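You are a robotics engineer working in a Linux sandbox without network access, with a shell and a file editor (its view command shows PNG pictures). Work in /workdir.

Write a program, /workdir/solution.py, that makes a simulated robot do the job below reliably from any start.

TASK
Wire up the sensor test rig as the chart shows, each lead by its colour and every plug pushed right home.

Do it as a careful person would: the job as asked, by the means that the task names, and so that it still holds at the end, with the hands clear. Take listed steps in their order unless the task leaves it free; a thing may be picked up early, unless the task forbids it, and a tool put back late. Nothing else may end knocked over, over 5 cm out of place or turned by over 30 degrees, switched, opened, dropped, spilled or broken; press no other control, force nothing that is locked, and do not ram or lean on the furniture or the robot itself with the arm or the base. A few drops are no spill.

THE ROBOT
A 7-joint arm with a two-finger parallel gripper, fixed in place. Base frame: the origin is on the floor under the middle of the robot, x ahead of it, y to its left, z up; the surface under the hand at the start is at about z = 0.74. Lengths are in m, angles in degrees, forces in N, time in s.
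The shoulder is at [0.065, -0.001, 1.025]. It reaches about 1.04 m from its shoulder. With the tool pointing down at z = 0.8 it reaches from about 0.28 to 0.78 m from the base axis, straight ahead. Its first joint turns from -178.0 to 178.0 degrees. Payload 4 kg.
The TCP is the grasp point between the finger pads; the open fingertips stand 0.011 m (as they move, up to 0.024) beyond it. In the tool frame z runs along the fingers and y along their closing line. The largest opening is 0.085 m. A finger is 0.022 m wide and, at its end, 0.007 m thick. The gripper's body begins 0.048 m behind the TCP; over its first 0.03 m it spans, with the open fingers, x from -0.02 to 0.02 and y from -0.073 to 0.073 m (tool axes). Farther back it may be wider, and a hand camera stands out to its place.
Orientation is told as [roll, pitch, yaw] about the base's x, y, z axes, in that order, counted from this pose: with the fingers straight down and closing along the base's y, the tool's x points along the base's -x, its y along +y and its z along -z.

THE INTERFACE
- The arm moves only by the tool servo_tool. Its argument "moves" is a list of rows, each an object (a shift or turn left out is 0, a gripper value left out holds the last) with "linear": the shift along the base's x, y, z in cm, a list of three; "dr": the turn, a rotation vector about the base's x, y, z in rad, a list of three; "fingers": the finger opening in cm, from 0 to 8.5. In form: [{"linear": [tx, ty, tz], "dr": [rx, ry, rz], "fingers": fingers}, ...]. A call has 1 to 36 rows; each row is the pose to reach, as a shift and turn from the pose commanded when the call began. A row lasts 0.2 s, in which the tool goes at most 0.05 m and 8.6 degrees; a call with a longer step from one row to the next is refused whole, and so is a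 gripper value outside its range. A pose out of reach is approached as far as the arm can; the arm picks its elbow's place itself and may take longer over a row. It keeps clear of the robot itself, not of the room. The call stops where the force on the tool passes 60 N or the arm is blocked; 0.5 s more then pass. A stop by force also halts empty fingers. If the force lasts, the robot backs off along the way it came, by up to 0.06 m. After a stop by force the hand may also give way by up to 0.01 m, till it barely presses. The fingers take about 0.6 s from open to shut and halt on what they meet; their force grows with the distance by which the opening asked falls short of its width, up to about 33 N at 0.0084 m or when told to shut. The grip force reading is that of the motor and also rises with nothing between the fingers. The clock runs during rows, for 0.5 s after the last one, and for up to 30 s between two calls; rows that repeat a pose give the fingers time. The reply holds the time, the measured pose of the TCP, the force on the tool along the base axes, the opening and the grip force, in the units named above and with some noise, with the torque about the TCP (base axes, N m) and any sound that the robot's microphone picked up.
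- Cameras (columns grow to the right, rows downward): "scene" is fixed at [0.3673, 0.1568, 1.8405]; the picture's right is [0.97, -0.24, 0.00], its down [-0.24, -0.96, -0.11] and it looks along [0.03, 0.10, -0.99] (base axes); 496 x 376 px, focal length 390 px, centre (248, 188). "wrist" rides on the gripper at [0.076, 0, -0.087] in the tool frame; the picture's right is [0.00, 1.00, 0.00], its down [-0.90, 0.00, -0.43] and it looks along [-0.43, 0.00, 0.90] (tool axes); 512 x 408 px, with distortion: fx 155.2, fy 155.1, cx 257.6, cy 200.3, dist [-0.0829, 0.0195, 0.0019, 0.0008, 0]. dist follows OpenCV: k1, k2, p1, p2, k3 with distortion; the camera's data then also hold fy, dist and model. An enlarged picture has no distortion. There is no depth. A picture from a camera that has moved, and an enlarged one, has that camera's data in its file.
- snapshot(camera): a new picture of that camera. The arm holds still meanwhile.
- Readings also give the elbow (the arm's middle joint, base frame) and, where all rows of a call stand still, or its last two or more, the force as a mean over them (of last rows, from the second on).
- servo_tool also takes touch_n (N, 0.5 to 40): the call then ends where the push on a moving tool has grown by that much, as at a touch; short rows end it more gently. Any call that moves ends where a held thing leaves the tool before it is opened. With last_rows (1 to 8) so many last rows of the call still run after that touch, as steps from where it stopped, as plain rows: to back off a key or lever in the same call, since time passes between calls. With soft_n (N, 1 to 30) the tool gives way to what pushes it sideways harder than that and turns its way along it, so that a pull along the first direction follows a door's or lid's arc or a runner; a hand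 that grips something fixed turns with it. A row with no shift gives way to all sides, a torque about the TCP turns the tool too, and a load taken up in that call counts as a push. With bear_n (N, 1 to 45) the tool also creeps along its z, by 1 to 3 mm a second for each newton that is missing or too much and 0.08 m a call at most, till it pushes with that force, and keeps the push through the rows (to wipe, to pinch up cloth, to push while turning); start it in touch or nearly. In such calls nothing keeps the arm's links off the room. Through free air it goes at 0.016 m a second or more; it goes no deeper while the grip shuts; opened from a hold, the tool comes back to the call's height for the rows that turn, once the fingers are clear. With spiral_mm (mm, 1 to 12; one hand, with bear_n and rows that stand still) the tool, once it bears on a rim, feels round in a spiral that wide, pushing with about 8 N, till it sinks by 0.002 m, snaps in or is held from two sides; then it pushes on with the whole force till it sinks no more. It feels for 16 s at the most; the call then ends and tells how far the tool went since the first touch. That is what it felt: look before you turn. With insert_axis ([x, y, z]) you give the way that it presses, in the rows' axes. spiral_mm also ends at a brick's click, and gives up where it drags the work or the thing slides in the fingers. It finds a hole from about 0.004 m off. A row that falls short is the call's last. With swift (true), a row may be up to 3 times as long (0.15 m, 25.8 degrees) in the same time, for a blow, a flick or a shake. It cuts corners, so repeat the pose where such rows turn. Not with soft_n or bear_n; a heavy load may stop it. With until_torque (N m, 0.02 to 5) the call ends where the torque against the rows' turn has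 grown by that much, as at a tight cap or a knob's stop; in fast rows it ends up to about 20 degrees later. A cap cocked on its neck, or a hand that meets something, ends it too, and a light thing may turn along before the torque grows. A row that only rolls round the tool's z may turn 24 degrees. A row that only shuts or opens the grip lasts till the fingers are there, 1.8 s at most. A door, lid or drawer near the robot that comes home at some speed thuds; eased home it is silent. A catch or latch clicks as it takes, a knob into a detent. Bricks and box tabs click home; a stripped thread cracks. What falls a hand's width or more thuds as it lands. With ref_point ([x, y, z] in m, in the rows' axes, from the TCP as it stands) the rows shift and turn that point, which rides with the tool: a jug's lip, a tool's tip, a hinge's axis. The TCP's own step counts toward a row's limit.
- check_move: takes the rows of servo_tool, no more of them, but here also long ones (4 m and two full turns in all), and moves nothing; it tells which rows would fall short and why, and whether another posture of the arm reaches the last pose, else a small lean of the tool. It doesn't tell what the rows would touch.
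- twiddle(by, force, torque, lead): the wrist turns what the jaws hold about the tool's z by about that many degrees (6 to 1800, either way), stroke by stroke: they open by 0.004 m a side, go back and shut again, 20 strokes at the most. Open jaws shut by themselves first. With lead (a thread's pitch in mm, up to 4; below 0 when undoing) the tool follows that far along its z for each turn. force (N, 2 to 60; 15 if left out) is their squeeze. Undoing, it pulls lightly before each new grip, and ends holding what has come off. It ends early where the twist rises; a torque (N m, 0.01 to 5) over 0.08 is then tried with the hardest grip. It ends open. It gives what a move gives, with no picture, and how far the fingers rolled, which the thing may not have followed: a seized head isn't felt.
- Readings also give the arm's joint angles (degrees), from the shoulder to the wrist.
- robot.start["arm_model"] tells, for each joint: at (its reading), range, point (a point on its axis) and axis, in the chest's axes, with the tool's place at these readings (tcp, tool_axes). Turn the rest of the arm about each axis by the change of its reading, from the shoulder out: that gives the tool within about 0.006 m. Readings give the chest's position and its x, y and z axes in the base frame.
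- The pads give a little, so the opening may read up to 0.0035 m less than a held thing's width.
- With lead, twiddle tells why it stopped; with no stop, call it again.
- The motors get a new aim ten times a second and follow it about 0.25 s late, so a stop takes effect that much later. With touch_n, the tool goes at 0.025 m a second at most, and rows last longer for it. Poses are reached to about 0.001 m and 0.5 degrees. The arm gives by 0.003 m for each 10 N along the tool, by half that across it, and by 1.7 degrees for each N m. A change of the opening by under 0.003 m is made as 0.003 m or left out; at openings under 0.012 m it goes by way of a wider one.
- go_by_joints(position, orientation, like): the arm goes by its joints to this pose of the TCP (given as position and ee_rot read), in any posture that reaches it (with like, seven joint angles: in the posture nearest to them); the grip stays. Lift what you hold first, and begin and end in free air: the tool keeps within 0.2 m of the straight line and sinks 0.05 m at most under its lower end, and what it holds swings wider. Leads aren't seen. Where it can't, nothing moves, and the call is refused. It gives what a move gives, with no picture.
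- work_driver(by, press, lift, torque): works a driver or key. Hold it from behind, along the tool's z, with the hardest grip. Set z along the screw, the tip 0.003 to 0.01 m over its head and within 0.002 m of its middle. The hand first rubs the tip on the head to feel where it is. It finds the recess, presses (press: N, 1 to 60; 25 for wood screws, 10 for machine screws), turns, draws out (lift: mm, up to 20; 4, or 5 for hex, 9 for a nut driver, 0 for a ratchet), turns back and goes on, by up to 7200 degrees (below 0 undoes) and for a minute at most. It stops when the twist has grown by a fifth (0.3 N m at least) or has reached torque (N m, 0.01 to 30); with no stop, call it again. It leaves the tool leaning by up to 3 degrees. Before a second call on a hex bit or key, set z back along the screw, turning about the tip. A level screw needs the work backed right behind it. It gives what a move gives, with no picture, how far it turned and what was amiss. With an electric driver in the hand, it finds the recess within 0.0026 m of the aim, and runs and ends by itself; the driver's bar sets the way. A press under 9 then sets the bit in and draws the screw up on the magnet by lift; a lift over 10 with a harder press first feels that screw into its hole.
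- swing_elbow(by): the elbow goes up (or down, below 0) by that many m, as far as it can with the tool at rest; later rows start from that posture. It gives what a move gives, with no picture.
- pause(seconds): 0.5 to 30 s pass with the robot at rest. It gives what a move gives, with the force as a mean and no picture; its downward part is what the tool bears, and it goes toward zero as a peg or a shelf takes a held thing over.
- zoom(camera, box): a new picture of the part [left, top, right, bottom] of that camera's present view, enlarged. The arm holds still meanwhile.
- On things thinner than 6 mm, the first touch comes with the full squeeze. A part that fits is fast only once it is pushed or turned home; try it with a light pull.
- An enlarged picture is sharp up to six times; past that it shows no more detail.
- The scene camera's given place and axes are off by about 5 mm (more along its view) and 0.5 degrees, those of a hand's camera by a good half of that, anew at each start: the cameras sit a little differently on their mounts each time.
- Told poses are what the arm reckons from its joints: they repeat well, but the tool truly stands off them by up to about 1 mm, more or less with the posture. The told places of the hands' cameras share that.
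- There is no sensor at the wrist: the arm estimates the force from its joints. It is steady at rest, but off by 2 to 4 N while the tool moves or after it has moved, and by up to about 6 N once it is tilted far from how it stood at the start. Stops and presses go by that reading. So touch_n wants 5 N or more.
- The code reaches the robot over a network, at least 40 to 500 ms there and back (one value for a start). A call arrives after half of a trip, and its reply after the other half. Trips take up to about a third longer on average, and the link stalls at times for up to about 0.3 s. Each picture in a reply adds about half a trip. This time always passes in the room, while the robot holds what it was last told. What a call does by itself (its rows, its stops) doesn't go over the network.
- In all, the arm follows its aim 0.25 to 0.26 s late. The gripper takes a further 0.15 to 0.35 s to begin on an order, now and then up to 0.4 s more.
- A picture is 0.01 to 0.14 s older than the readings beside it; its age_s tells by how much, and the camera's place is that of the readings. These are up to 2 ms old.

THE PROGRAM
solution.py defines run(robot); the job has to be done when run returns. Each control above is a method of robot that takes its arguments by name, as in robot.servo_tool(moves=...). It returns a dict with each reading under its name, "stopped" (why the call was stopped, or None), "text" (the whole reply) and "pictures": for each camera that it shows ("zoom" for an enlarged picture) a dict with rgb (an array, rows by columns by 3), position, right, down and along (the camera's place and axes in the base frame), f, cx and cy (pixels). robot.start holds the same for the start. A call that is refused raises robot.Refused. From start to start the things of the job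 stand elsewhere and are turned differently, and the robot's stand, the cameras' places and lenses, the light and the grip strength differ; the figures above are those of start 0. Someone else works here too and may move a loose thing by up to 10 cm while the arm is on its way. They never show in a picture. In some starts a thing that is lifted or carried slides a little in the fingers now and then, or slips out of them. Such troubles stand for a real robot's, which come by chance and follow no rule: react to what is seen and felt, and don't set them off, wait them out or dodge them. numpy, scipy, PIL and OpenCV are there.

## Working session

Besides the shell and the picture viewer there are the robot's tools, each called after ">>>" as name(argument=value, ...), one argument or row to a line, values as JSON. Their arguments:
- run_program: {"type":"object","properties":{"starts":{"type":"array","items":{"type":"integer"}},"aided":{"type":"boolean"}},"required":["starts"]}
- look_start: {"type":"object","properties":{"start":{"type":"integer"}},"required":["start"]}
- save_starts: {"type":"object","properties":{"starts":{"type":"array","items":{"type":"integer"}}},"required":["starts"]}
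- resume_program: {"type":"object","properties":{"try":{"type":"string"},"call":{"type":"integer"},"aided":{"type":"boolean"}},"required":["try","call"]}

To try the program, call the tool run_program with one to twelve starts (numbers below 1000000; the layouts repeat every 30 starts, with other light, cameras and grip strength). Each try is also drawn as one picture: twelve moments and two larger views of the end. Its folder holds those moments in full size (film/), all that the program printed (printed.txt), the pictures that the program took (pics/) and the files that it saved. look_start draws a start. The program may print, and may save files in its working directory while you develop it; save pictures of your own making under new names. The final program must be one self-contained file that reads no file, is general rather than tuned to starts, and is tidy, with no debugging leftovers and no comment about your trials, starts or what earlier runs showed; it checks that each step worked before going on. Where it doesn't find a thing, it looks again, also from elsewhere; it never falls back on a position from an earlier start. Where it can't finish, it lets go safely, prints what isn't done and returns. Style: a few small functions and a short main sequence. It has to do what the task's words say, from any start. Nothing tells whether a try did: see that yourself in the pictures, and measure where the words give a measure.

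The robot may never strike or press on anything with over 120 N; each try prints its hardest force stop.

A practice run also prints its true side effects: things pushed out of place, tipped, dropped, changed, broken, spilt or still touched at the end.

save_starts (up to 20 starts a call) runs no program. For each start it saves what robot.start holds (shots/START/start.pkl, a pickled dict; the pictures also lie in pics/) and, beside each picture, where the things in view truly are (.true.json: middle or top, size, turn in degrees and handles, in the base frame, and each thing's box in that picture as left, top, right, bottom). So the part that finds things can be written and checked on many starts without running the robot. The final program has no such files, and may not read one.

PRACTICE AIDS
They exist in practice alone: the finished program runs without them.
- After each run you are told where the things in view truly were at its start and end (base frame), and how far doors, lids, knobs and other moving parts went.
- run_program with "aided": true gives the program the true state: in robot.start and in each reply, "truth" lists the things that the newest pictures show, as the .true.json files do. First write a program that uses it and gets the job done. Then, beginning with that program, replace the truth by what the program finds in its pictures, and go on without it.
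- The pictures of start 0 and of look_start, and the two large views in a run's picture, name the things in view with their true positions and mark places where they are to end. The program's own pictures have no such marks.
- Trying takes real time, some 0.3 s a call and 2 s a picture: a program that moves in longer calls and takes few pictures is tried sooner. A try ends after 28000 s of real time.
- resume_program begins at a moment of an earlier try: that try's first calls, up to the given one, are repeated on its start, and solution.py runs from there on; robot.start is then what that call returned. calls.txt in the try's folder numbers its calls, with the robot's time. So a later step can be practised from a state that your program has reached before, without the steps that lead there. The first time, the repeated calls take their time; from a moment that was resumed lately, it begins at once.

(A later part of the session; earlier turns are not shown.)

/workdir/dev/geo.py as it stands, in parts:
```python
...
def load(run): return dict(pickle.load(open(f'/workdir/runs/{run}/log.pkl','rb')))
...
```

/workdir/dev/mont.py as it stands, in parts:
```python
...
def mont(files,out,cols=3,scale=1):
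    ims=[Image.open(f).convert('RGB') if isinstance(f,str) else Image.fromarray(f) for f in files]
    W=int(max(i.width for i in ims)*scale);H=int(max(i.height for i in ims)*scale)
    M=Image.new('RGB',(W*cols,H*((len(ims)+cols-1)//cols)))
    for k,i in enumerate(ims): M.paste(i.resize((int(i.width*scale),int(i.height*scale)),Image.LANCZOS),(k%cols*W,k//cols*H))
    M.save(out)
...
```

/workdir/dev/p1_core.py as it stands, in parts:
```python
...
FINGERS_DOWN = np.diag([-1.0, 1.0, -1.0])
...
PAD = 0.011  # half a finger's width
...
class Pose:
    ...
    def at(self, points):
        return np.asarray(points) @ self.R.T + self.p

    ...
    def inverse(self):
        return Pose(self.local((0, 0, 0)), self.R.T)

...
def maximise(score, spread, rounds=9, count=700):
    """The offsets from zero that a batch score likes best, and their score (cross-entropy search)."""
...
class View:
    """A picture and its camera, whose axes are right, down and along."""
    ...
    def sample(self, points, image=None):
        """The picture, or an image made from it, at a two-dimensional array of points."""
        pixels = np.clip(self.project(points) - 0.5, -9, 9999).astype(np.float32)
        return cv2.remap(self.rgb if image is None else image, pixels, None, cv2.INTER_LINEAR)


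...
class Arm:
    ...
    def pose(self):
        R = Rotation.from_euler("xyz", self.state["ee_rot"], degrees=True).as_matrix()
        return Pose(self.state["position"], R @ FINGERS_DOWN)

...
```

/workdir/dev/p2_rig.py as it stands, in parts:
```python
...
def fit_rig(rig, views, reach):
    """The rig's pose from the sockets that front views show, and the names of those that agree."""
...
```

```bash
cd /workdir/dev; ls -la; cat p1_core.py
```

```text
total 76
drwxr-xr-x 2 agent agent  4096 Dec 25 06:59 .
drwxr-xr-x 7 agent agent  4096 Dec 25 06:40 ..
-rw-r--r-- 1 agent agent  1894 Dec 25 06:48 base.py
-rw-r--r-- 1 agent agent  2432 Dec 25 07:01 collect.py
-rw-r--r-- 1 agent agent  1547 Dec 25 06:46 geo.py
-rw-r--r-- 1 agent agent   178 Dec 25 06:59 hooks.py
-rw-r--r-- 1 agent agent  1916 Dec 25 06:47 kin.py
-rw-r--r-- 1 agent agent   545 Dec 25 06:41 mont.py
-rw-r--r-- 1 agent agent 11885 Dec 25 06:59 p1_core.py
-rw-r--r-- 1 agent agent  5698 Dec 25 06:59 p2_rig.py
-rw-r--r-- 1 agent agent   618 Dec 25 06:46 t1.py
-rw-r--r-- 1 agent agent  2334 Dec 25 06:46 t2.py
-rw-r--r-- 1 agent agent   416 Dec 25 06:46 t3.py
-rw-r--r-- 1 agent agent   611 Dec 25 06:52 t4.py
-rw-r--r-- 1 agent agent  2485 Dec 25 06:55 t5.py
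-rw-r--r-- 1 agent agent  1076 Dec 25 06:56 t6.py
"""Wire up the sensor test rig: five leads, ten plugs, each found by eye and pushed home."""
from collections import namedtuple

import cv2
import numpy as np
from scipy.optimize import least_squares
from scipy.spatial.transform import Rotation

# Frames. Rig: origin on the bench under socket LAN 2, x into the fronts, y to the left, z up.
# Plug: origin in the middle of the shoulder between body and nose, x along the nose, z up.
Kind = namedtuple("Kind", "length width height nose nose_width nose_height hole")
USB = Kind(0.028, 0.0155, 0.0085, 0.009, 0.012, 0.0045, (0.0132, 0.0056))
LAN = Kind(0.026, 0.014, 0.012, 0.013, 0.0117, 0.008, (0.0129, 0.0092))
JACK = Kind(0.027, 0.011, 0.011, 0.010, 0.0055, 0.0055, (0.0065, 0.0065))

# The chart: each lead's kind of plug and its two sockets, the left one first.
CHART = {
    "blue": (USB, "CAMERA", "USB 1"),
    "yellow": (LAN, "SCANNER", "LAN 1"),
    "green": (LAN, "LAN 2", "RADIO"),
    "white": (USB, "USB 2", "RECEIVER"),
    "red": (JACK, "DC IN", "BATTERY"),
}
SOCKET_Y = {"CAMERA": 0.28, "SCANNER": 0.18, "USB 1": 0.08, "LAN 1": 0.04, "LAN 2": 0.0,
            "USB 2": -0.04, "DC IN": -0.08, "RADIO": -0.16, "RECEIVER": -0.238, "BATTERY": -0.325}
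SOCKET_Z = 0.042
COLOUR_AT = {socket: colour for colour, (_, *sockets) in CHART.items() for socket in sockets}
BENCH_Z = 0.74

FINGERS_DOWN = np.diag([-1.0, 1.0, -1.0])
UP = np.array([0.0, 0.0, 1.0])
TIP = 0.024  # the nearly shut fingertips beyond the TCP
PAD = 0.011  # half a finger's width


class Trouble(Exception):
    """A step did not work out."""


# ---------------------------------------------------------------- geometry

def turn(yaw=0.0, pitch=0.0, roll=0.0):
    """Rotation by yaw about z, with x raised by pitch and rolled about itself (degrees)."""
    return Rotation.from_euler("ZYX", [yaw, -pitch, roll], degrees=True).as_matrix()


def wrap(angle):
    return (angle + 180) % 360 - 180


def ramp(value, low, high):
    return np.clip((value - low) / (high - low), 0, 1)


class Pose:
    def __init__(self, p=(0, 0, 0), R=np.eye(3)):
        self.p, self.R = np.array(p, float), R

    def at(self, points):
        return np.asarray(points) @ self.R.T + self.p

    def local(self, points):
        return (np.asarray(points) - self.p) @ self.R

    def __mul__(self, other):
        return Pose(self.at(other.p), self.R @ other.R)

    def __add__(self, shift):
        return Pose(self.p + shift, self.R)

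    def inverse(self):
        return Pose(self.local((0, 0, 0)), self.R.T)

    @property
    def yaw(self):
        return np.degrees(np.arctan2(-self.R[0, 1], self.R[1, 1]))


def hand_pose(p, yaw=0.0, pitch=0.0):
    """The tool pointing down, its camera behind it, its fingers swung forward by pitch."""
    return Pose(p, turn(yaw, pitch) @ FINGERS_DOWN)


def maximise(score, spread, rounds=9, count=700):
    """The offsets from zero that a batch score likes best, and their score (cross-entropy search)."""
    random = np.random.default_rng(0)
    spread = np.asarray(spread, float)
    tries = random.uniform(-1, 1, (4 * count, len(spread)))
    for _ in range(rounds):
        values = score(tries * spread)
        order = np.argsort(-values)[:count // 16]
        elite, top = tries[order], values[order[0]]
        noise = random.normal(size=(count, len(elite))) @ (elite - elite.mean(0)) / len(elite) ** 0.5
        tries = np.vstack([elite, np.clip(elite[random.integers(len(elite) // 3, size=count)] + 0.7 * noise, -1.2, 1.2)])
    return elite[0] * spread, top


class View:
    """A picture and its camera, whose axes are right, down and along."""

    def __init__(self, picture, mount_error=Pose()):
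        self.picture, self.rgb = picture, np.asarray(picture["rgb"])
        axes = np.column_stack([picture[name] for name in ("right", "down", "along")])
        self.camera = Pose(picture["position"], axes) * mount_error

    def project(self, points):
        q, lens = self.camera.local(points), self.picture
        depth = np.maximum(q[..., 2], 1e-3)
        x, y = q[..., 0] / depth, q[..., 1] / depth
        if "dist" in lens:
            k1, k2, p1, p2, k3 = lens["dist"]
            r = x * x + y * y
            x, y = x * k + 2 * p1 * x * y + p2 * (r + 2 * x * x), y * k + 2 * p2 * x * y + p1 * (r + 2 * y * y)
        return np.stack([lens["cx"] + lens["f"] * x, lens["cy"] + lens.get("fy", lens["f"]) * y], -1)

    def sample(self, points, image=None):
        """The picture, or an image made from it, at a two-dimensional array of points."""
        pixels = np.clip(self.project(points) - 0.5, -9, 9999).astype(np.float32)
        return cv2.remap(self.rgb if image is None else image, pixels, None, cv2.INTER_LINEAR)


def grid(xs, ys, zs):
    """Points on a plane: one of the three is a single number."""
    return np.stack(np.meshgrid(xs, ys, zs, indexing="ij"), -1).squeeze()


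def brightness(rgb, blur=1.0):
    return cv2.GaussianBlur(np.log(rgb.min(-1).astype(np.float32) + 12), (0, 0), blur)


def tints(rgb, grey):
    """Log red and blue against green, and log brightness, all relative to the bench's grey."""
    c = np.log((rgb.astype(np.float32) + 6) / (grey + 6))
    return c[..., 0] - c[..., 1], c[..., 2] - c[..., 1], c.mean(-1)


def bench_grey(rgb):
    pixels = rgb.reshape(-1, 3)
    pixels = pixels[pixels.min(1) > 20]
    return np.median(pixels, 0).astype(np.float32) if len(pixels) else np.full(3, 128, np.float32)


# ---------------------------------------------------------------- the arm

class Joints:
    """The arm's kinematics, to choose a posture: the last joint's stop lies amid the work."""

    def __init__(self, start):
        model, chest = start["arm_model"], np.array(start["chest position"])
        self.zero, self.limits = np.array(model["at"]), np.array(model["range"])
        self.points, self.axes = np.array(model["point"]) + chest, np.array(model["axis"])
        self.tool = Pose(model["tcp"] + chest, np.array(model["tool_axes"]).T)

    def forward(self, angles):
        link, axes, points = Pose(), [], []
        turns = Rotation.from_rotvec(self.axes * np.radians(angles - self.zero)[:, None]).as_matrix()
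        for axis, point, R in zip(self.axes, self.points, turns):
            axes.append(link.R @ axis)
            points.append(link.at(point))
            link = link * Pose(point - R @ point, R)
        tool = link * self.tool
        return tool, np.vstack([np.cross(axes, tool.p - points).T, np.transpose(axes)])

    def solve(self, goal, swing):
        """Joint angles for a pose with joint 3 at swing, joint 7 counted from 0 to 360; or None."""
        bearing = np.degrees(np.arctan2(goal.p[1], goal.p[0]))
        angles = np.array([bearing + 0.6 * swing, 45, swing, 90, 0, 45, 180 + wrap(goal.yaw - bearing)])
        free = [0, 1, 3, 4, 5, 6]
        for _ in range(25):
            tool, jacobian = self.forward(angles)
            error = np.r_[goal.p - tool.p, Rotation.from_matrix(goal.R @ tool.R.T).as_rotvec()]
            if np.abs(error).max() < 1e-3:
                inside = (angles > self.limits[:, 0] + 3) & (angles < self.limits[:, 1] - 3)
                return angles if inside[:6].all() and angles[3] > 14 else None
            J = jacobian[:, free]
            step = np.linalg.solve(J.T @ J + 1e-4 * np.eye(6), J.T @ error)
            angles[free] += np.degrees(step / max(1, np.abs(step).max() / 0.4))
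        return None

    def strain(self, goal, side):
        """The elbow swing that a pose needs with joint 7 on this side (1 or -1) of its stop."""
        for swing in range(0, 76, 15):
            angles = self.solve(goal, -side * swing)
            if angles is None and swing == 0:
                break
            if angles is not None and 8 < side * (180 - angles[6]) < 340:
                return swing
        return np.inf


class Arm:
    CAMERA = Pose((0.076, 0, -0.087), np.array([[0, -0.902, -0.4316], [1, 0, 0], [0, -0.4316, 0.902]]))

    def __init__(self, robot):
        self.robot, self.state, self.joints = robot, robot.start, Joints(robot.start)
        self.lens = robot.start["pictures"]["wrist"]
        self.mount_error = Pose()

    @property
    def pose(self):
        R = Rotation.from_euler("xyz", self.state["ee_rot"], degrees=True).as_matrix()
        return Pose(self.state["position"], R @ FINGERS_DOWN)

    @property
    def force(self):
        return np.array(self.state["contact_force"])

    @property
    def width(self):
        return self.state["grip_width"]

    @property
    def side(self):
        return 1 if self.state["joint angles"][6] > 0 else -1

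    def rows(self, rows, **options):
        self.state = self.robot.servo_tool(moves=rows, **options)
        return self.state["stopped"]

    def shift(self, by, step=0.002, **options):
        count = int(np.clip(np.linalg.norm(by) / step + 0.5, 1, 36))
        return self.rows([{"linear": list(100 * np.asarray(by) * (k + 1) / count)} for k in range(count)], **options)

    def move(self, *goals, fingers=None, step=0.04, **options):
        """Go straight from pose to pose. Returns why the arm stopped, if it did."""
        start = here = self.pose
        rows = []
        for goal in goals:
            spin = Rotation.from_matrix(goal.R @ here.R.T).as_rotvec()
            count = int(max(np.linalg.norm(goal.p - here.p) / step, np.linalg.norm(spin) / 0.13)) + 1
            for part in np.arange(1, count + 1) / count:
                dr = Rotation.from_rotvec(part * spin) * Rotation.from_matrix(here.R @ start.R.T)
                rows.append({"linear": list(100 * (here.p + part * (goal.p - here.p) - start.p)), "dr": list(dr.as_rotvec())})
            here = goal
        if len(rows) > 36 and len(goals) > 1:
            return self.move(goals[0], fingers=fingers, step=step) or self.move(*goals[1:], step=step, **options)
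        if len(rows) > 36:
            return self.move(*goals, fingers=fingers, step=1.3 * step, **options)
        if fingers is not None:
            rows[0]["fingers"] = 100 * fingers
        return self.rows(rows, **options)

    def grip(self, width):
        self.rows([{"fingers": 100 * width}] * 2)

    def best_side(self, *poses):
        """The side of joint 7's stop from which all poses are reached best, and the strain there."""
        strains = {side: max(self.joints.strain(pose, side) for pose in poses) for side in (1, -1)}
        side = min(strains, key=lambda s: strains[s] - (20 if s == self.side else 0))
        return side, strains[side]

    def unwind(self, side, place):
        """Take up an easy posture at a place in free air, unless the present one will do."""
        if side == self.side and abs(self.state["joint angles"][2]) < 40:
            return
        yaw = np.degrees(np.arctan2(place[1], place[0])) - 25 * side
        like = self.joints.solve(hand_pose(place, yaw), 0)
        self.move(Pose(place, self.pose.R))
        self.state = self.robot.go_by_joints(position=list(place), orientation=[0, 0, yaw], like=list(wrap(like)))

    def look(self, points=None):
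        """A picture from the hand: the whole view, or enlarged so that it just holds the points."""
        if points is None:
            return View(self.robot.snapshot(camera="wrist")["pictures"]["wrist"], self.mount_error)
        view = View(self.lens)
        view.camera = self.pose * self.CAMERA * self.mount_error
        size = np.array(view.rgb.shape[1::-1])
        pixels = np.clip(view.project(np.reshape(points, (-1, 3))), 0, size)
        half = size / 2 * np.clip(np.max(np.ptp(pixels, axis=0) / size), 1 / 6, 0.9)
        middle = np.clip((pixels.min(0) + pixels.max(0)) / 2, half, size - half)
        box = [float(v) for v in np.r_[middle - half, middle + half]]
        return View(self.robot.zoom(camera="wrist", box=box)["pictures"]["zoom"], self.mount_error)
```

```bash
cd /workdir/dev; cat p2_rig.py hooks.py collect.py geo.py mont.py base.py; ls ../runs
```

```text
# ---------------------------------------------------------------- finding the rig

def match_rig(views, middle, reach, yaws, cell):
    """Slide the rig's coloured parts over plan views. Returns the best pose and how well it fits."""
    steps = np.arange(-reach - 0.45, reach + 0.45, cell)
    maps = dict.fromkeys(("wood", "teal", "white", "dark"), 0)
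    for view in views:
        low, top = (view.sample(grid(middle[0] + steps, middle[1] + steps, BENCH_Z + z)) for z in (0.009, 0.068))
        core = slice(len(steps) // 4, -len(steps) // 4)
        grey = bench_grey(low[core, core])
        red, blue, _ = tints(low, grey)
        wood = ramp(red, 0.03, 0.2) * ramp(red, 0.7, 0.5) * ramp(-blue, 0.08, 0.35)
        red, blue, light = tints(top, grey)
        tops = {"teal": ramp(-red, 0.25, 0.5) * ramp(abs(blue), 0.35, 0.2),
                "white": ramp(light, 0.15, 0.4), "dark": ramp(-light, 0.3, 0.6) * top.any(-1)}
        maps["wood"] = np.maximum(maps["wood"], cv2.GaussianBlur(wood, (0, 0), 0.8))
        for name, image in tops.items():
            maps[name] = np.maximum(maps[name], cv2.blur(image, (int(0.05 / cell) | 1,) * 2))
    marks = [("teal", 0.037, -0.325, 6), ("teal", -0.05, -0.325, -2), ("teal", 0.125, -0.325, -2),
             ("teal", 0.037, -0.41, -2), ("white", 0.035, -0.16, 2), ("white", 0.03, -0.238, 2), ("dark", 0.035, 0.18, 2)]
    marks += [("wood", x, y, weight) for y in np.linspace(-0.35, 0.31, 14) for x, weight in ((-0.004, 0.7), (-0.025, -0.5))]
    border, best = int(0.45 / cell), (Pose(), 0)
    size = len(steps) - 2 * border
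    for yaw in yaws:
        total, R = np.zeros((size, size), np.float32), turn(yaw)
        for name, x, y, weight in marks:
            i, j = np.round(R[:2, :2] @ (x, y) / cell).astype(int) + border
            total += weight * maps[name][i:i + size, j:j + size]
        i, j = np.unravel_index(total.argmax(), total.shape)
        if total[i, j] > best[1]:
            best = Pose((middle[0] + steps[i + border], middle[1] + steps[j + border], BENCH_Z), R), total[i, j]
    return best


def socket_pose(rig, name):
    return rig * Pose((0, SOCKET_Y[name], SOCKET_Z))


def find_socket(view, socket, kind, reach):
    """Where a dark hole with a light rim shows in the plane of the front near a socket, or None."""
    cell = 0.00012
    ring = np.arange(-70, 71) * cell
    y, z = np.meshgrid(ring, ring, indexing="ij")
    out_y, out_z = abs(y) - kind.hole[0] / 2, abs(z) - kind.hole[1] / 2
    out = np.hypot(y, z) - kind.hole[0] / 2 if kind is JACK else np.maximum(out_y, out_z)
    rim, inner = np.exp(-((out - 0.0004) / 0.0004) ** 2), np.exp(-((out + 0.0005) / 0.0004) ** 2)
    steps = np.arange(-70 - int(reach / cell), 71 + int(reach / cell)) * cell
    front = view.sample(socket.at(grid(0, steps, steps)), brightness(view.rgb, 0.6))
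    sides = []
    for part in ((out_y > out_z) & (y > 0), (out_y > out_z) & (y < 0), (out_y <= out_z) & (z > 0), (out_y <= out_z) & (z < 0)):
        kernel = rim * part / (rim * part).sum() - inner * part / (inner * part).sum()
        sides.append(cv2.matchTemplate(front, kernel.astype(np.float32), cv2.TM_CCORR))
    sides = np.sort(sides, axis=0)
    score = (sides[0] + 2 * sides[1] + sides[2]) / 4
    i, j = np.unravel_index(score.argmax(), score.shape)
    return socket.at((0, steps[70 + i], steps[70 + j])) if score[i, j] > 0.12 else None


def fit_rig(rig, views, reach):
    """The rig's pose from the sockets that front views show, and the names of those that agree."""
    sights = []
    for view, names in views:
        for name in names:
            point = find_socket(view, socket_pose(rig, name), CHART[COLOUR_AT[name]][0], reach)
            if point is not None:
                sights.append((name, view.camera.p, (point - view.camera.p) / np.linalg.norm(point - view.camera.p)))
    if len(sights) < 4:
        return rig, set()

    def misses(change):
        moved = rig * Pose(change[:3] / 1000, turn(change[3]))
        return 1000 * np.ravel([np.cross(socket_pose(moved, name).p - eye, ray) for name, eye, ray in sights])

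    fit = least_squares(misses, np.zeros(4), loss="soft_l1", f_scale=0.3)
    off = np.linalg.norm(fit.fun.reshape(-1, 3), axis=1)
    return rig * Pose(fit.x[:3] / 1000, turn(fit.x[3])), {sight[0] for sight, miss in zip(sights, off) if miss < 1.5}


def rest_place(rig):
    return rig.at((-0.14, 0, 0.21))


def travel(arm, rig, goal, then=(), fingers=None):
    """Bring the empty hand to a pose from above, in a posture that also serves the poses after it."""
    side, strain = arm.best_side(goal, *then)
    if np.isinf(strain):
        raise Trouble("out of the arm's reach")

    def raised(pose):
        return pose + UP * max(0, rig.p[2] + 0.15 - pose.p[2])

    if raised(arm.pose).p[2] > arm.pose.p[2] + 0.01:
        arm.move(raised(arm.pose))
    arm.unwind(side, rest_place(rig))
    arm.move(raised(goal), goal, fingers=fingers)
    if np.linalg.norm(arm.pose.p - goal.p) > 0.01:
        raise Trouble("the arm fell short of its goal")


def within_reach(arm, pose):
    """The pose, drawn in toward the robot as far as needed."""
    for _ in range(12):
        if arm.best_side(pose)[1] <= 45:
            break
        pose = pose + np.r_[-0.02 * pose.p[:2] / np.linalg.norm(pose.p[:2]), 0]
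    return pose


def front_view(arm, rig, names):
    """Look at the sockets of these names, which lie close enough to show between the open fingers."""
    ys = [SOCKET_Y[name] for name in names]
    travel(arm, rig, within_reach(arm, rig * hand_pose((-0.05, np.mean(ys), 0.125), pitch=12)), fingers=0.085)
    return arm.look(rig.at(grid(0, [min(ys) - 0.025, max(ys) + 0.025], [0.02, 0.065])))




import pickle
LOG = []
def keep(name, **data):
    LOG.append((name, data))
def dump():
    pickle.dump(LOG, open('log.pkl', 'wb'))
def vd(view):
    return dict(view.picture)
def run(robot):
    arm = Arm(robot)
    try:
        rig, fit = match_rig([View(robot.start['pictures']['scene'])], (0.45, 0), 0.6, np.arange(-120, 120, 1.5), 0.004)
        print('scene', rig.p, rig.yaw, fit)
        travel(arm, rig, rig * hand_pose((-0.14, 0, 0.24), pitch=10), fingers=0.085)
        v = arm.look(); keep('over', pic=vd(v))
        rig, fit = match_rig([v], rig.p, 0.06, rig.yaw + np.arange(-7, 7, 0.4), 0.002)
        print('wrist', rig.p, rig.yaw, fit); keep('rig0', p=rig.p, R=rig.R)
        for pitch, w in ((-10, .085), (15, .085), (15, .04)):
            travel(arm, rig, rig * hand_pose((-0.16, 0.05, 0.10 if pitch < 0 else .05), pitch=pitch), fingers=w); arm.grip(w)
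            v = arm.look(arm.pose.at(grid([-.015, .015], [-w / 2 - .012, w / 2 + .012], 0.011))); keep('fingers', pic=vd(v), state=arm.state)
        views = []
        for names in (['CAMERA', 'SCANNER'], ['USB 1', 'LAN 1', 'LAN 2', 'USB 2', 'DC IN'], ['RADIO', 'RECEIVER', 'BATTERY']):
            v = front_view(arm, rig, names); views.append((v, names)); keep('front', pic=vd(v), names=names, state=arm.state)
            print(arm.state['joint angles'])
        for reach in (0.012, 0.003):
            rig, ok = fit_rig(rig, views, reach); print('fit', rig.p, rig.yaw, len(ok))
        keep('rig', p=rig.p, R=rig.R)
        truth = {}
        for y in (-0.28, 0, 0.28):
            travel(arm, rig, within_reach(arm, rig * hand_pose((-0.065, y, 0.215), pitch=-4)))
            v = arm.look(rig.at(grid([-0.31, 0.02], [y - .2, y + .2], 0))); r = robot.pause(seconds=0.5)
            keep('plan', pic=vd(v), y=y, truth=r['truth']); print(arm.state['joint angles'])
            truth.update({(t['name'], tuple(np.round(t['centre'], 2))): t for t in r['truth'] if 'plug' in t['name']})
        for t in sorted(truth.values(), key=lambda t: -rig.local(t['centre'])[1])[::2]:
            goal = hand_pose(np.array(t['centre']) + [0, 0, 0.05], t['yaw'] + 90, 15)
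            if rig.local(goal.p)[0] > -0.06: goal = goal + UP * 0.03
            goal = goal + turn(goal.yaw) @ [-0.005, 0.002, 0]
            try: travel(arm, rig, goal, fingers=0.026)
            except Trouble as e: print(t, e); continue
            v = arm.look(np.array(t['centre']) + grid([-.035, .035], [-.035, .035], 0)); keep('hover', pic=vd(v), plug=t, state=arm.state)
            print(t['name'], arm.state['joint angles'], arm.force)
    finally:
        dump()
import pickle,numpy as np,json
def ray(p,u,v):
    d=p['along']+p['right']*(u-p['cx'])/p['f']+p['down']*(v-p['cy'])/p['f']
    return d/np.linalg.norm(d)
def hit(p,u,v,z):
    d=ray(p,u,v); return p['position']+d*(z-p['position'][2])/d[2]
import cv2
from PIL import Image
from scipy.spatial.transform import Rotation as Rot
def project(p,P):
    q=(np.asarray(P)-p['position'])@np.array([p['right'],p['down'],p['along']]).T
    z=np.maximum(q[...,2],1e-4);x,y=q[...,0]/z,q[...,1]/z
    if 'dist' in p:
        k1,k2,p1,p2,k3=p['dist'];r=x*x+y*y;k=1+k1*r+k2*r*r+k3*r**3
        x,y=x*k+2*p1*x*y+p2*(r+2*x*x),y*k+p1*(r+2*y*y)+2*p2*x*y
    return np.stack([p['cx']+p['f']*x,p['cy']+p.get('fy',p['f'])*y],-1)
def rect(p,o,ex,ey,xs,ys):
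    P=o+xs[None,:,None]*ex+ys[:,None,None]*ey
    uv=project(p,P).astype(np.float32)-0.5
    return cv2.remap(p['rgb'],uv[...,0],uv[...,1],cv2.INTER_LINEAR)
def load(run): return dict(pickle.load(open(f'/workdir/runs/{run}/log.pkl','rb')))
def pic(r): return list(r['pictures'].values())[0]
def corr(p,c):
    A=np.array([p['right'],p['down'],p['along']]).T
    q=dict(p);q['position']=p['position']+A@c[:3];B=A@Rot.from_rotvec(c[3:]).as_matrix();q['right'],q['down'],q['along']=B.T;return q
C0=np.array([ 0.0012,0.0007,0.0032,0.0003,-0.0006,-0.0018])
Z=np.array([0,0,1.])
def dirn(a): return np.array([np.cos(np.radians(a)),np.sin(np.radians(a)),0])
def grid(im,step=50):
    im=im.copy();im[::step,::2]=(255,0,255);im[::2,::step]=(255,0,255);return im
np.set_printoptions(precision=4,suppress=True,linewidth=150)
import sys
from PIL import Image
def mont(files,out,cols=3,scale=1):
    ims=[Image.open(f).convert('RGB') if isinstance(f,str) else Image.fromarray(f) for f in files]
    W=int(max(i.width for i in ims)*scale);H=int(max(i.height for i in ims)*scale)
    M=Image.new('RGB',(W*cols,H*((len(ims)+cols-1)//cols)))
    for k,i in enumerate(ims): M.paste(i.resize((int(i.width*scale),int(i.height*scale)),Image.LANCZOS),(k%cols*W,k//cols*H))
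    M.save(out)
if __name__=='__main__': mont(sys.argv[4:],sys.argv[1],int(sys.argv[2]),float(sys.argv[3]))
import numpy as np, pickle
from scipy.spatial.transform import Rotation as Rot
R0=np.diag([-1.,1,-1])
def Rz(a): return Rot.from_euler('z',a,degrees=True).as_matrix()
def Ry(a): return Rot.from_euler('y',a,degrees=True).as_matrix()
def toolR(yaw,pitch=0): return Rz(yaw)@Ry(-pitch)@R0
class Arm:
    def __init__(s,robot):
        s.r=robot; s.last=robot.start; s.sync(); s.log=[]
    def meas(s):
        return np.array(s.last['position']),Rot.from_euler('xyz',s.last['ee_rot'],degrees=True).as_matrix()@R0
    def sync(s): s.p,s.R=s.meas()
    def go(s,p,R=None,fingers=None,step=0.04,**kw):
        p=np.array(p,float); R=s.R if R is None else R
        rv=Rot.from_matrix(R@s.R.T).as_rotvec(); d=p-s.p
        n=int(max(1,np.ceil(np.linalg.norm(d)/step),np.ceil(np.linalg.norm(rv)/0.14)))
        rows=[dict(linear=list(d*100*(k+1)/n),dr=list(rv*(k+1)/n)) for k in range(n)]
        if fingers is not None:
            for r in rows: r['fingers']=fingers
        s.last=s.r.servo_tool(moves=rows,**kw)
        s.p,s.R=p,R
        if s.last['stopped']: print('STOP',s.last['stopped']); s.sync()
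        return s.last
    def keep(s,name,rep):
        s.log.append((name,rep)); return rep
    def dump(s):
        pickle.dump(s.log,open('log.pkl','wb'))
Z=np.array([0,0,1.])
def dirn(a): return np.array([np.cos(np.radians(a)),np.sin(np.radians(a)),0])
def zoomat(a,name,P,mag):
    p,R=a.meas(); c=p+R@[0.076,0,-0.087]; ax=R@np.array([[0,1,0],[-.902,0,-.4316],[-.4316,0,.902]]).T
    q=ax.T@(P-c); x,y=q[:2]/q[2]; r2=x*x+y*y; k=1-0.0829*r2+0.0195*r2*r2
    U,V=257.6+155.2*x*k,200.3+155.1*y*k; w,h=256/mag,204/mag
    return a.keep(name,a.r.zoom(camera='wrist',box=[U-w,V-h,U+w,V+h]))
def brief(r): return ' | '.join(l for l in r['text'].split('\n') if not l.startswith(('chest','elbow','joints allow','wrist_t')))
def plugs(r,col): return [t for t in r['truth'] if t['name']==col+' plug']
002_start1
003_start0
004_start0
005_start0
006_start0
006_start10
007_start0
007_start5
008_start0
008_start1
008_start10
008_start13
008_start15
008_start19
008_start2
008_start3
008_start4
008_start5
008_start7
008_start8
```

```bash
cd /workdir/dev; cat > L.py <<'EOF'
import pickle,numpy as np,cv2,sys,glob
exec(open('/workdir/dev/p1_core.py').read());exec(open('/workdir/dev/p2_rig.py').read())
from mont import mont
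np.set_printoptions(precision=4,suppress=True,linewidth=170)
STARTS=[0,1,2,3,4,5,7,8,13,15,19]
def log(s,run='008'): return pickle.load(open(f'/workdir/runs/{run}_start{s}/log.pkl','rb'))
def get(L,n): return [d for k,d in L if k==n]
def spose(st): return Pose(st['position'],Rotation.from_euler('xyz',st['ee_rot'],degrees=True).as_matrix()@FINGERS_DOWN)
EOF
python3 - <<'EOF'
exec(open('/workdir/dev/L.py').read())
ims=[]
for s in (0,3,13):
    L=log(s)
    for d in get(L,'fingers'):
        ims.append(d['pic']['rgb']); print(d['pic']['f'],d['state']['grip_width'],d['pic']['rgb'].shape, (spose(d['state']).inverse()*View(d['pic']).camera).p)
mont(ims,'/tmp/a.png',3,1)
EOF
```

```text
526.5 0.0851 (410, 512, 3) [ 0.0761 -0.0002 -0.0863]
526.5 0.0851 (410, 512, 3) [ 0.0767 -0.0004 -0.0863]
906.8 0.0396 (410, 512, 3) [ 0.0762 -0.0003 -0.0863]
526.5 0.085 (410, 512, 3) [ 0.0763 -0.0002 -0.0859]
526.5 0.085 (410, 512, 3) [ 0.0765 -0.0002 -0.0861]
906.8 0.0406 (410, 512, 3) [ 0.0764 -0.0005 -0.086 ]
526.5 0.0851 (410, 512, 3) [ 0.0761 -0.0003 -0.086 ]
526.5 0.0851 (410, 512, 3) [ 0.0766 -0.0001 -0.086 ]
906.8 0.0403 (410, 512, 3) [ 0.0765 -0.0002 -0.0862]
```

View /tmp/a.png

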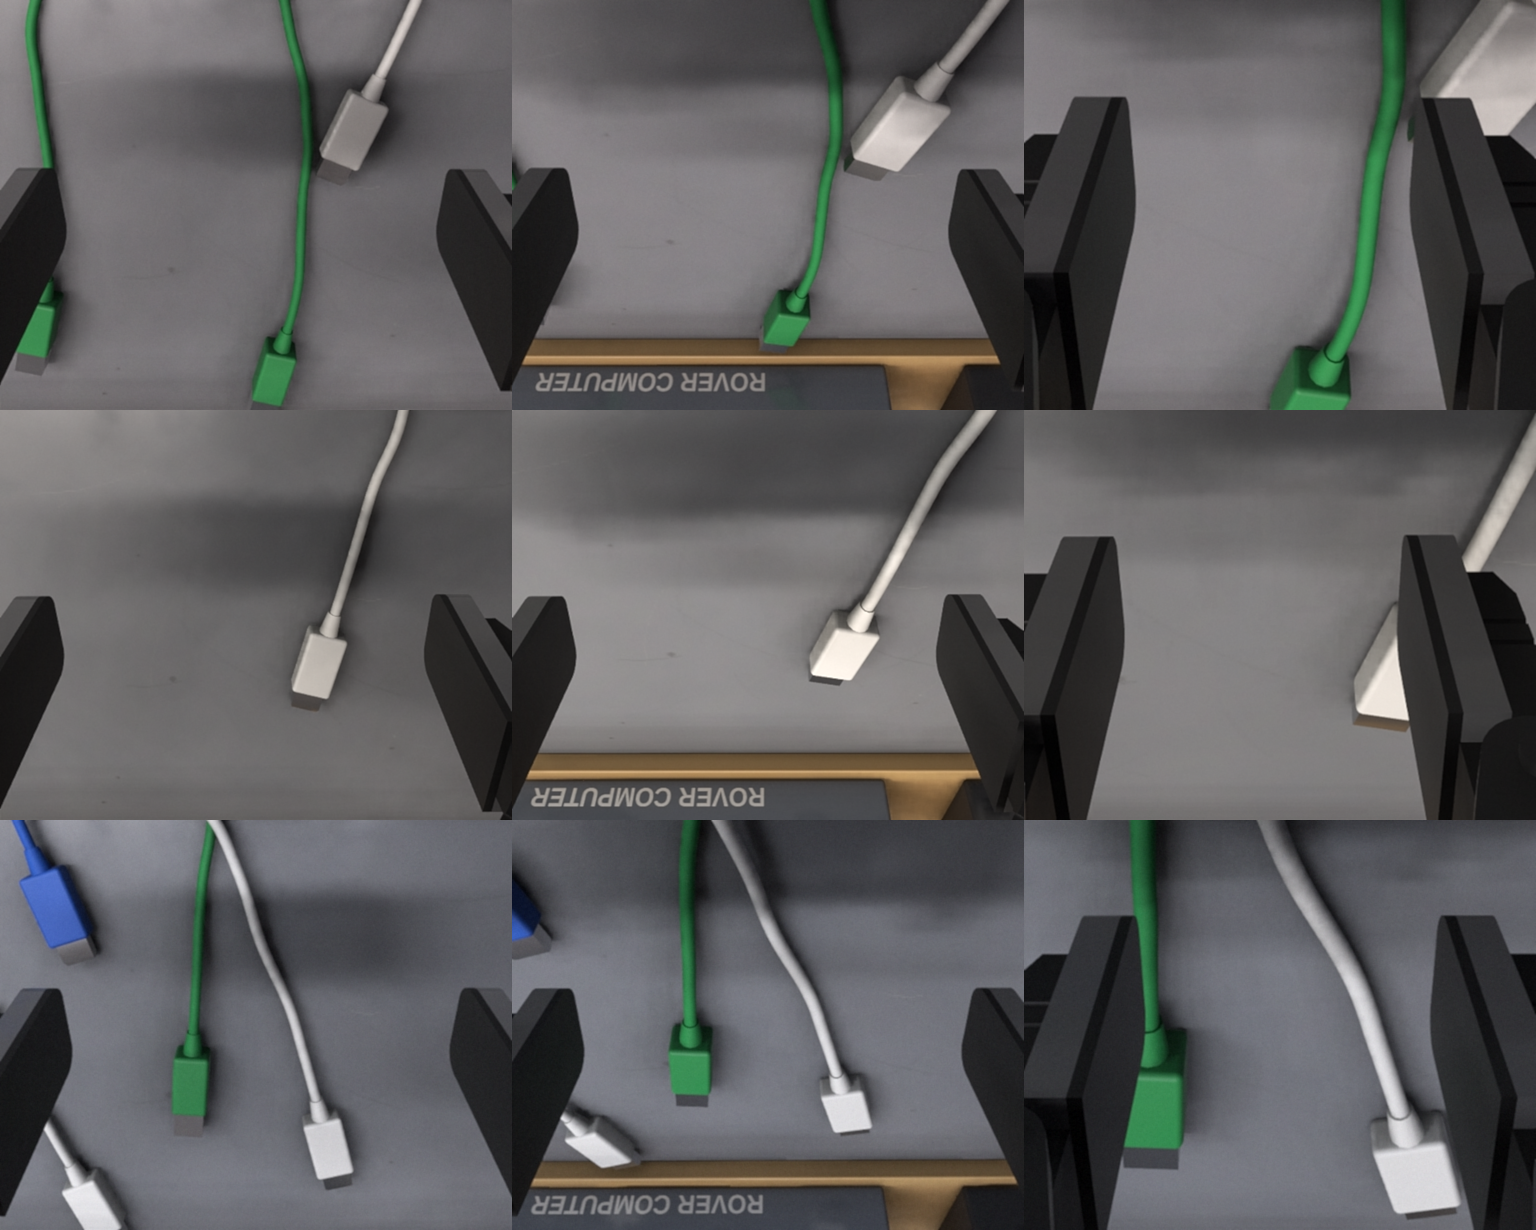

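```bash
cd /workdir/dev; cat > t7.py <<'EOF'
exec(open('/workdir/dev/L.py').read())
def finger_edges(w,tip,pad=PAD):
    a=np.linspace(0,1,10)[:,None]; out=[]
    for s in (1,-1):
        y=s*w/2
        for p,q,n in (((pad,y+s*.0025,tip),(pad,y+s*.006,tip),(0,0,1)),((pad-.004,y,tip),(-pad+.004,y,tip),(0,-s,0)),((-pad,y,tip-.006),(-pad,y,tip-.024),(0,-s,0))):
            out.append((np.array(p)+a*(np.array(q)-p),np.tile(n,(10,1))))
    return np.vstack([o[0] for o in out]),np.vstack([o[1] for o in out])
def calib(pic,pose,w,tip,pad=PAD,roll=False,nominal=False):
    v=View(pic); 
    if nominal: pose=v.camera*Pose((0.0763,-0.0002,-0.0862),Arm.CAMERA.R).inverse()
    P,N=finger_edges(w,tip,pad); P=pose.at(P); N=N@pose.R.T
    g=cv2.GaussianBlur(np.sqrt(v.rgb.astype(np.float32).mean(-1)),(0,0),1.0)
    def score(c):
        Q=P[None]-(c[:,:3]@v.camera.R.T)[:,None]
        return np.minimum(v.sample(Q+N*0.0003,g)-v.sample(Q-N*0.0003,g),3).mean(1)
    c,top=maximise(score,[.007,.007,.010],rounds=12)
    return c,top
if __name__=='__main__':
  import time
  for s in STARTS:
    L=log(s); res=[]
    for d in get(L,'fingers')[:2]:
        t=time.time();c,top=calib(d['pic'],spose(d['state']),.085,.0107);res.append(c)
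        print(s,c*1000,round(top,2),round(time.time()-t,2),end=' | ')
    rig=Pose(get(L,'rig')[0]['p'],get(L,'rig')[0]['R']); me=Pose(np.mean(res,0))
    views=[(View(d['pic'],me),d['names']) for d in get(L,'front')]
    for r in (.012,.003): rig,ok=fit_rig(rig,views,r)
    print(rig.p,round(rig.yaw,2),len(ok))
EOF
python3 t7.py; python3 - <<'EOF'
import pickle
L=pickle.load(open('/workdir/runs/008_start0/log.pkl','rb'))
for k,d in L:
    if k=='plan':
        for t in d['truth']: print(t)
        break
EOF
```

```text
0 [1.4048 1.9456 2.5519] 1.75 0.05 | 0 [1.5561 2.6759 2.806 ] 1.99 0.04 | [0.5019 0.396  0.74  ] 44.92 10
1 [0.3445 0.4526 3.5018] 1.95 0.04 | 1 [0.6698 0.7249 3.8655] 1.97 0.04 | [0.5372 0.3608 0.7402] 44.98 10
2 [-2.4547  2.2802  1.6442] 1.79 0.04 | 2 [-2.0959  2.2423  2.1099] 1.98 0.04 | [0.5723 0.3252 0.7387] 44.96 10
3 [ 3.1416 -1.44   -1.0687] 1.82 0.04 | 3 [ 3.0635 -1.8062 -0.7735] 1.99 0.04 | [ 0.535  -0.1746  0.7407] 0.09 10
4 [ 0.8141 -1.8226 -1.126 ] 1.93 0.04 | 4 [ 1.1731 -1.2288 -0.9566] 2.0 0.04 | [0.6077 0.3597 0.7399] 45.02 10
5 [-1.0278  2.3992 -3.5302] 1.76 0.04 | 5 [-0.9765  2.0098 -2.9801] 1.99 0.04 | [ 0.534  -0.1746  0.7394] 0.09 10
7 [ 1.6945  0.0875 -3.5666] 1.75 0.04 | 7 [ 1.7362  0.5539 -3.5152] 1.97 0.04 | [0.5369 0.2896 0.7398] 45.05 10
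8 [0.2956 2.378  2.3508] 1.94 0.04 | 8 [0.5139 3.1417 3.1694] 1.78 0.04 | [0.5029 0.3952 0.7405] 44.82 10
13 [-0.6781  2.7589  4.3657] 1.87 0.04 | 13 [-0.768   3.3863  4.5945] 1.97 0.04 | [0.5725 0.2537 0.74  ] 44.91 10
15 [-3.9308  0.3806 -2.6481] 1.79 0.04 | 15 [-3.7446  0.6741 -2.1429] 1.96 0.04 | [0.5738 0.2545 0.7406] 45.0 10
19 [ 1.0607 -2.3536  2.4165] 1.83 0.04 | 19 [ 0.7487 -2.3518  2.3119] 2.0 0.04 | [0.5367 0.2901 0.7402] 45.07 10
{'name': 'blue lead', 'centre': [0.509, 0.111, 0.743], 'corners': [[0.454, 0.07, 0.742], [0.511, 0.043, 0.742], [0.591, 0.178, 0.744], [0.494, 0.216, 0.744]], 'top_z': 0.745}
{'name': 'blue plug', 'centre': [0.502, 0.235, 0.744], 'size': [0.016, 0.009, 0.046], 'yaw': -21.0, 'tilt': 90, 'foot_top_z': [0.74, 0.749]}
{'name': 'blue plug', 'centre': [0.598, 0.197, 0.744], 'size': [0.016, 0.009, 0.046], 'yaw': -21.0, 'tilt': 90, 'foot_top_z': [0.74, 0.749]}
{'name': 'yellow lead', 'centre': [0.141, 0.551, 0.743], 'corners': [[0.111, 0.494, 0.742], [0.247, 0.544, 0.746], [0.202, 0.638, 0.746], [0.073, 0.555, 0.742]], 'top_z': 0.746}
{'name': 'yellow plug', 'centre': [0.222, 0.648, 0.746], 'size': [0.014, 0.012, 0.048], 'yaw': -64.0, 'tilt': 90, 'foot_top_z': [0.74, 0.752]}
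{'name': 'yellow plug', 'centre': [0.267, 0.554, 0.746], 'size': [0.014, 0.012, 0.048], 'yaw': -64.0, 'tilt': 90, 'foot_top_z': [0.74, 0.752]}
{'name': 'green lead', 'centre': [0.37, 0.298, 0.743], 'corners': [[0.345, 0.229, 0.742], [0.467, 0.313, 0.746], [0.415, 0.403, 0.746], [0.307, 0.279, 0.742]], 'top_z': 0.746}
{'name': 'green plug', 'centre': [0.434, 0.414, 0.746], 'size': [0.014, 0.012, 0.048], 'yaw': -60.0, 'tilt': 90, 'foot_top_z': [0.74, 0.752]}
{'name': 'green plug', 'centre': [0.486, 0.324, 0.746], 'size': [0.014, 0.012, 0.048], 'yaw': -60.0, 'tilt': 90, 'foot_top_z': [0.74, 0.752]}
{'name': 'white lead', 'centre': [0.207, 0.362, 0.743], 'corners': [[0.165, 0.307, 0.742], [0.311, 0.348, 0.744], [0.273, 0.444, 0.744], [0.142, 0.378, 0.742]], 'top_z': 0.745}
{'name': 'white plug', 'centre': [0.292, 0.452, 0.744], 'size': [0.016, 0.009, 0.046], 'yaw': -68.0, 'tilt': 90, 'foot_top_z': [0.74, 0.749]}
{'name': 'white plug', 'centre': [0.331, 0.356, 0.744], 'size': [0.016, 0.009, 0.046], 'yaw': -68.0, 'tilt': 90, 'foot_top_z': [0.74, 0.749]}
{'name': 'red lead', 'centre': [0.694, 0.014, 0.743], 'corners': [[0.639, -0.026, 0.742], [0.695, -0.058, 0.742], [0.778, 0.078, 0.745], [0.682, 0.119, 0.745]], 'top_z': 0.746}
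{'name': 'red plug', 'centre': [0.691, 0.138, 0.745], 'size': [0.011, 0.011, 0.046], 'yaw': -23.0, 'tilt': 90, 'foot_top_z': [0.74, 0.751]}
{'name': 'red plug', 'centre': [0.786, 0.098, 0.745], 'size': [0.011, 0.011, 0.046], 'yaw': -23.0, 'tilt': 90, 'foot_top_z': [0.74, 0.751]}
{'name': 'red log book', 'centre': [1.022, 0.293, 0.749], 'size': [0.148, 0.21, 0.018], 'yaw': -53.0, 'tilt': 0, 'foot_top_z': [0.74, 0.758]}
```

```bash
cd /workdir/dev; python3 - <<'EOF'
exec(open('/workdir/dev/L.py').read())
np.set_printoptions(precision=5)
for s in range(0,20,3):
    st=pickle.load(open(f'/workdir/shots/{s}/start.pkl','rb'))
    c=spose(st).inverse()*View(st['pictures']['wrist']).camera
    print(c.p,c.R.ravel(),st['position'],st['ee_rot'])
A=[]
for s in STARTS:
    for k,d in log(s):
        if 'state' in d and 'pic' in d and k=='hover':
            p=d['pic']
            c=spose(d['state']).inverse()*View(p).camera; A.append(c.p)
print(np.mean(A,0),np.std(A,0))
print(d['state'].keys(), d['pic'].keys()); print(d['state']['text'])
EOF
```

```text
[ 0.0762  0.     -0.0864] [-0.0001 -0.902  -0.4316  1.     -0.0008  0.0015 -0.0016 -0.4316  0.902 ] [0.0939, 0.364, 1.0765] [0.0, 0.0, 0.0]
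[ 0.0764 -0.0004 -0.0863] [-0.0017 -0.9022 -0.4314  1.     -0.0021  0.0002 -0.0011 -0.4314  0.9022] [0.4226, -0.1851, 1.0747] [0.0, 0.0, 0.0]
[ 0.07625  0.00017 -0.08633] [-0.00136 -0.90286 -0.42983  1.      -0.00143 -0.00015 -0.0005  -0.42982  0.90295] [0.4601, -0.0101, 1.0723] [0.0, -0.1, -0.1]
[ 0.0765  0.0001 -0.086 ] [-0.002  -0.9025 -0.4306  1.     -0.0024  0.0005 -0.0015 -0.4306  0.9025] [0.4388, -0.1368, 1.0486] [0.0, 0.0, 0.0]
[ 0.0765  -0.00043 -0.08603] [-0.00046 -0.9022  -0.43135  1.       0.00008 -0.00095  0.0009  -0.43135  0.9022 ] [0.4442, 0.2685, 1.0821] [0.0, 0.2, -0.1]
[ 0.07645 -0.00035 -0.08613] [ 0.0012  -0.90245 -0.43063  1.       0.00095  0.00082 -0.00036 -0.43062  0.90246] [0.365, 0.2807, 1.1004] [0.1, -0.1, 0.0]
[ 0.0761  0.0001 -0.0861] [-0.0013 -0.903  -0.4296  1.     -0.0009 -0.0012  0.0007 -0.4296  0.903 ] [0.5004, -0.0799, 1.0605] [0.0, 0.0, 0.0]
[ 0.07665 -0.00008 -0.08613] [0.0003  0.00031 0.00028]
dict_keys(['stopped', 'text', 'time_s', 'position', 'ee_rot', 'contact_force', 'wrist_torque', 'grip_width', 'grip_force', 'joint angles', 'elbow', "joints allow a turn about the tool's z of", 'chest position', 'chest axes', 'truth', 'pictures']) dict_keys(['position', 'right', 'down', 'along', 'f', 'cx', 'cy', 'age_s', 'rgb'])
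time_s: 144.5
position: [0.5481, 0.0315, 0.7944]
ee_rot: [-0.1, -15.1, 82.0]
contact_force: [-0.3, 0.4, 0.5]
wrist_torque: [-0.14, -0.18, 0.01]
grip_width: 0.0265
grip_force: 0.0
joint angles: [-14.8, 43.1, -13.8, 98.7, -9.1, 38.5, -86.2]
elbow: [0.3351, -0.0781, 1.3328]
joints allow a turn about the tool's z of: [130.0, -320.0]
chest position: [0.0001, 0.0001, 1.0249]
chest axes: [[1.0, 0.0, 0.0], [0.0, 1.0, 0.0], [0.0, 0.0, 1.0]]
```

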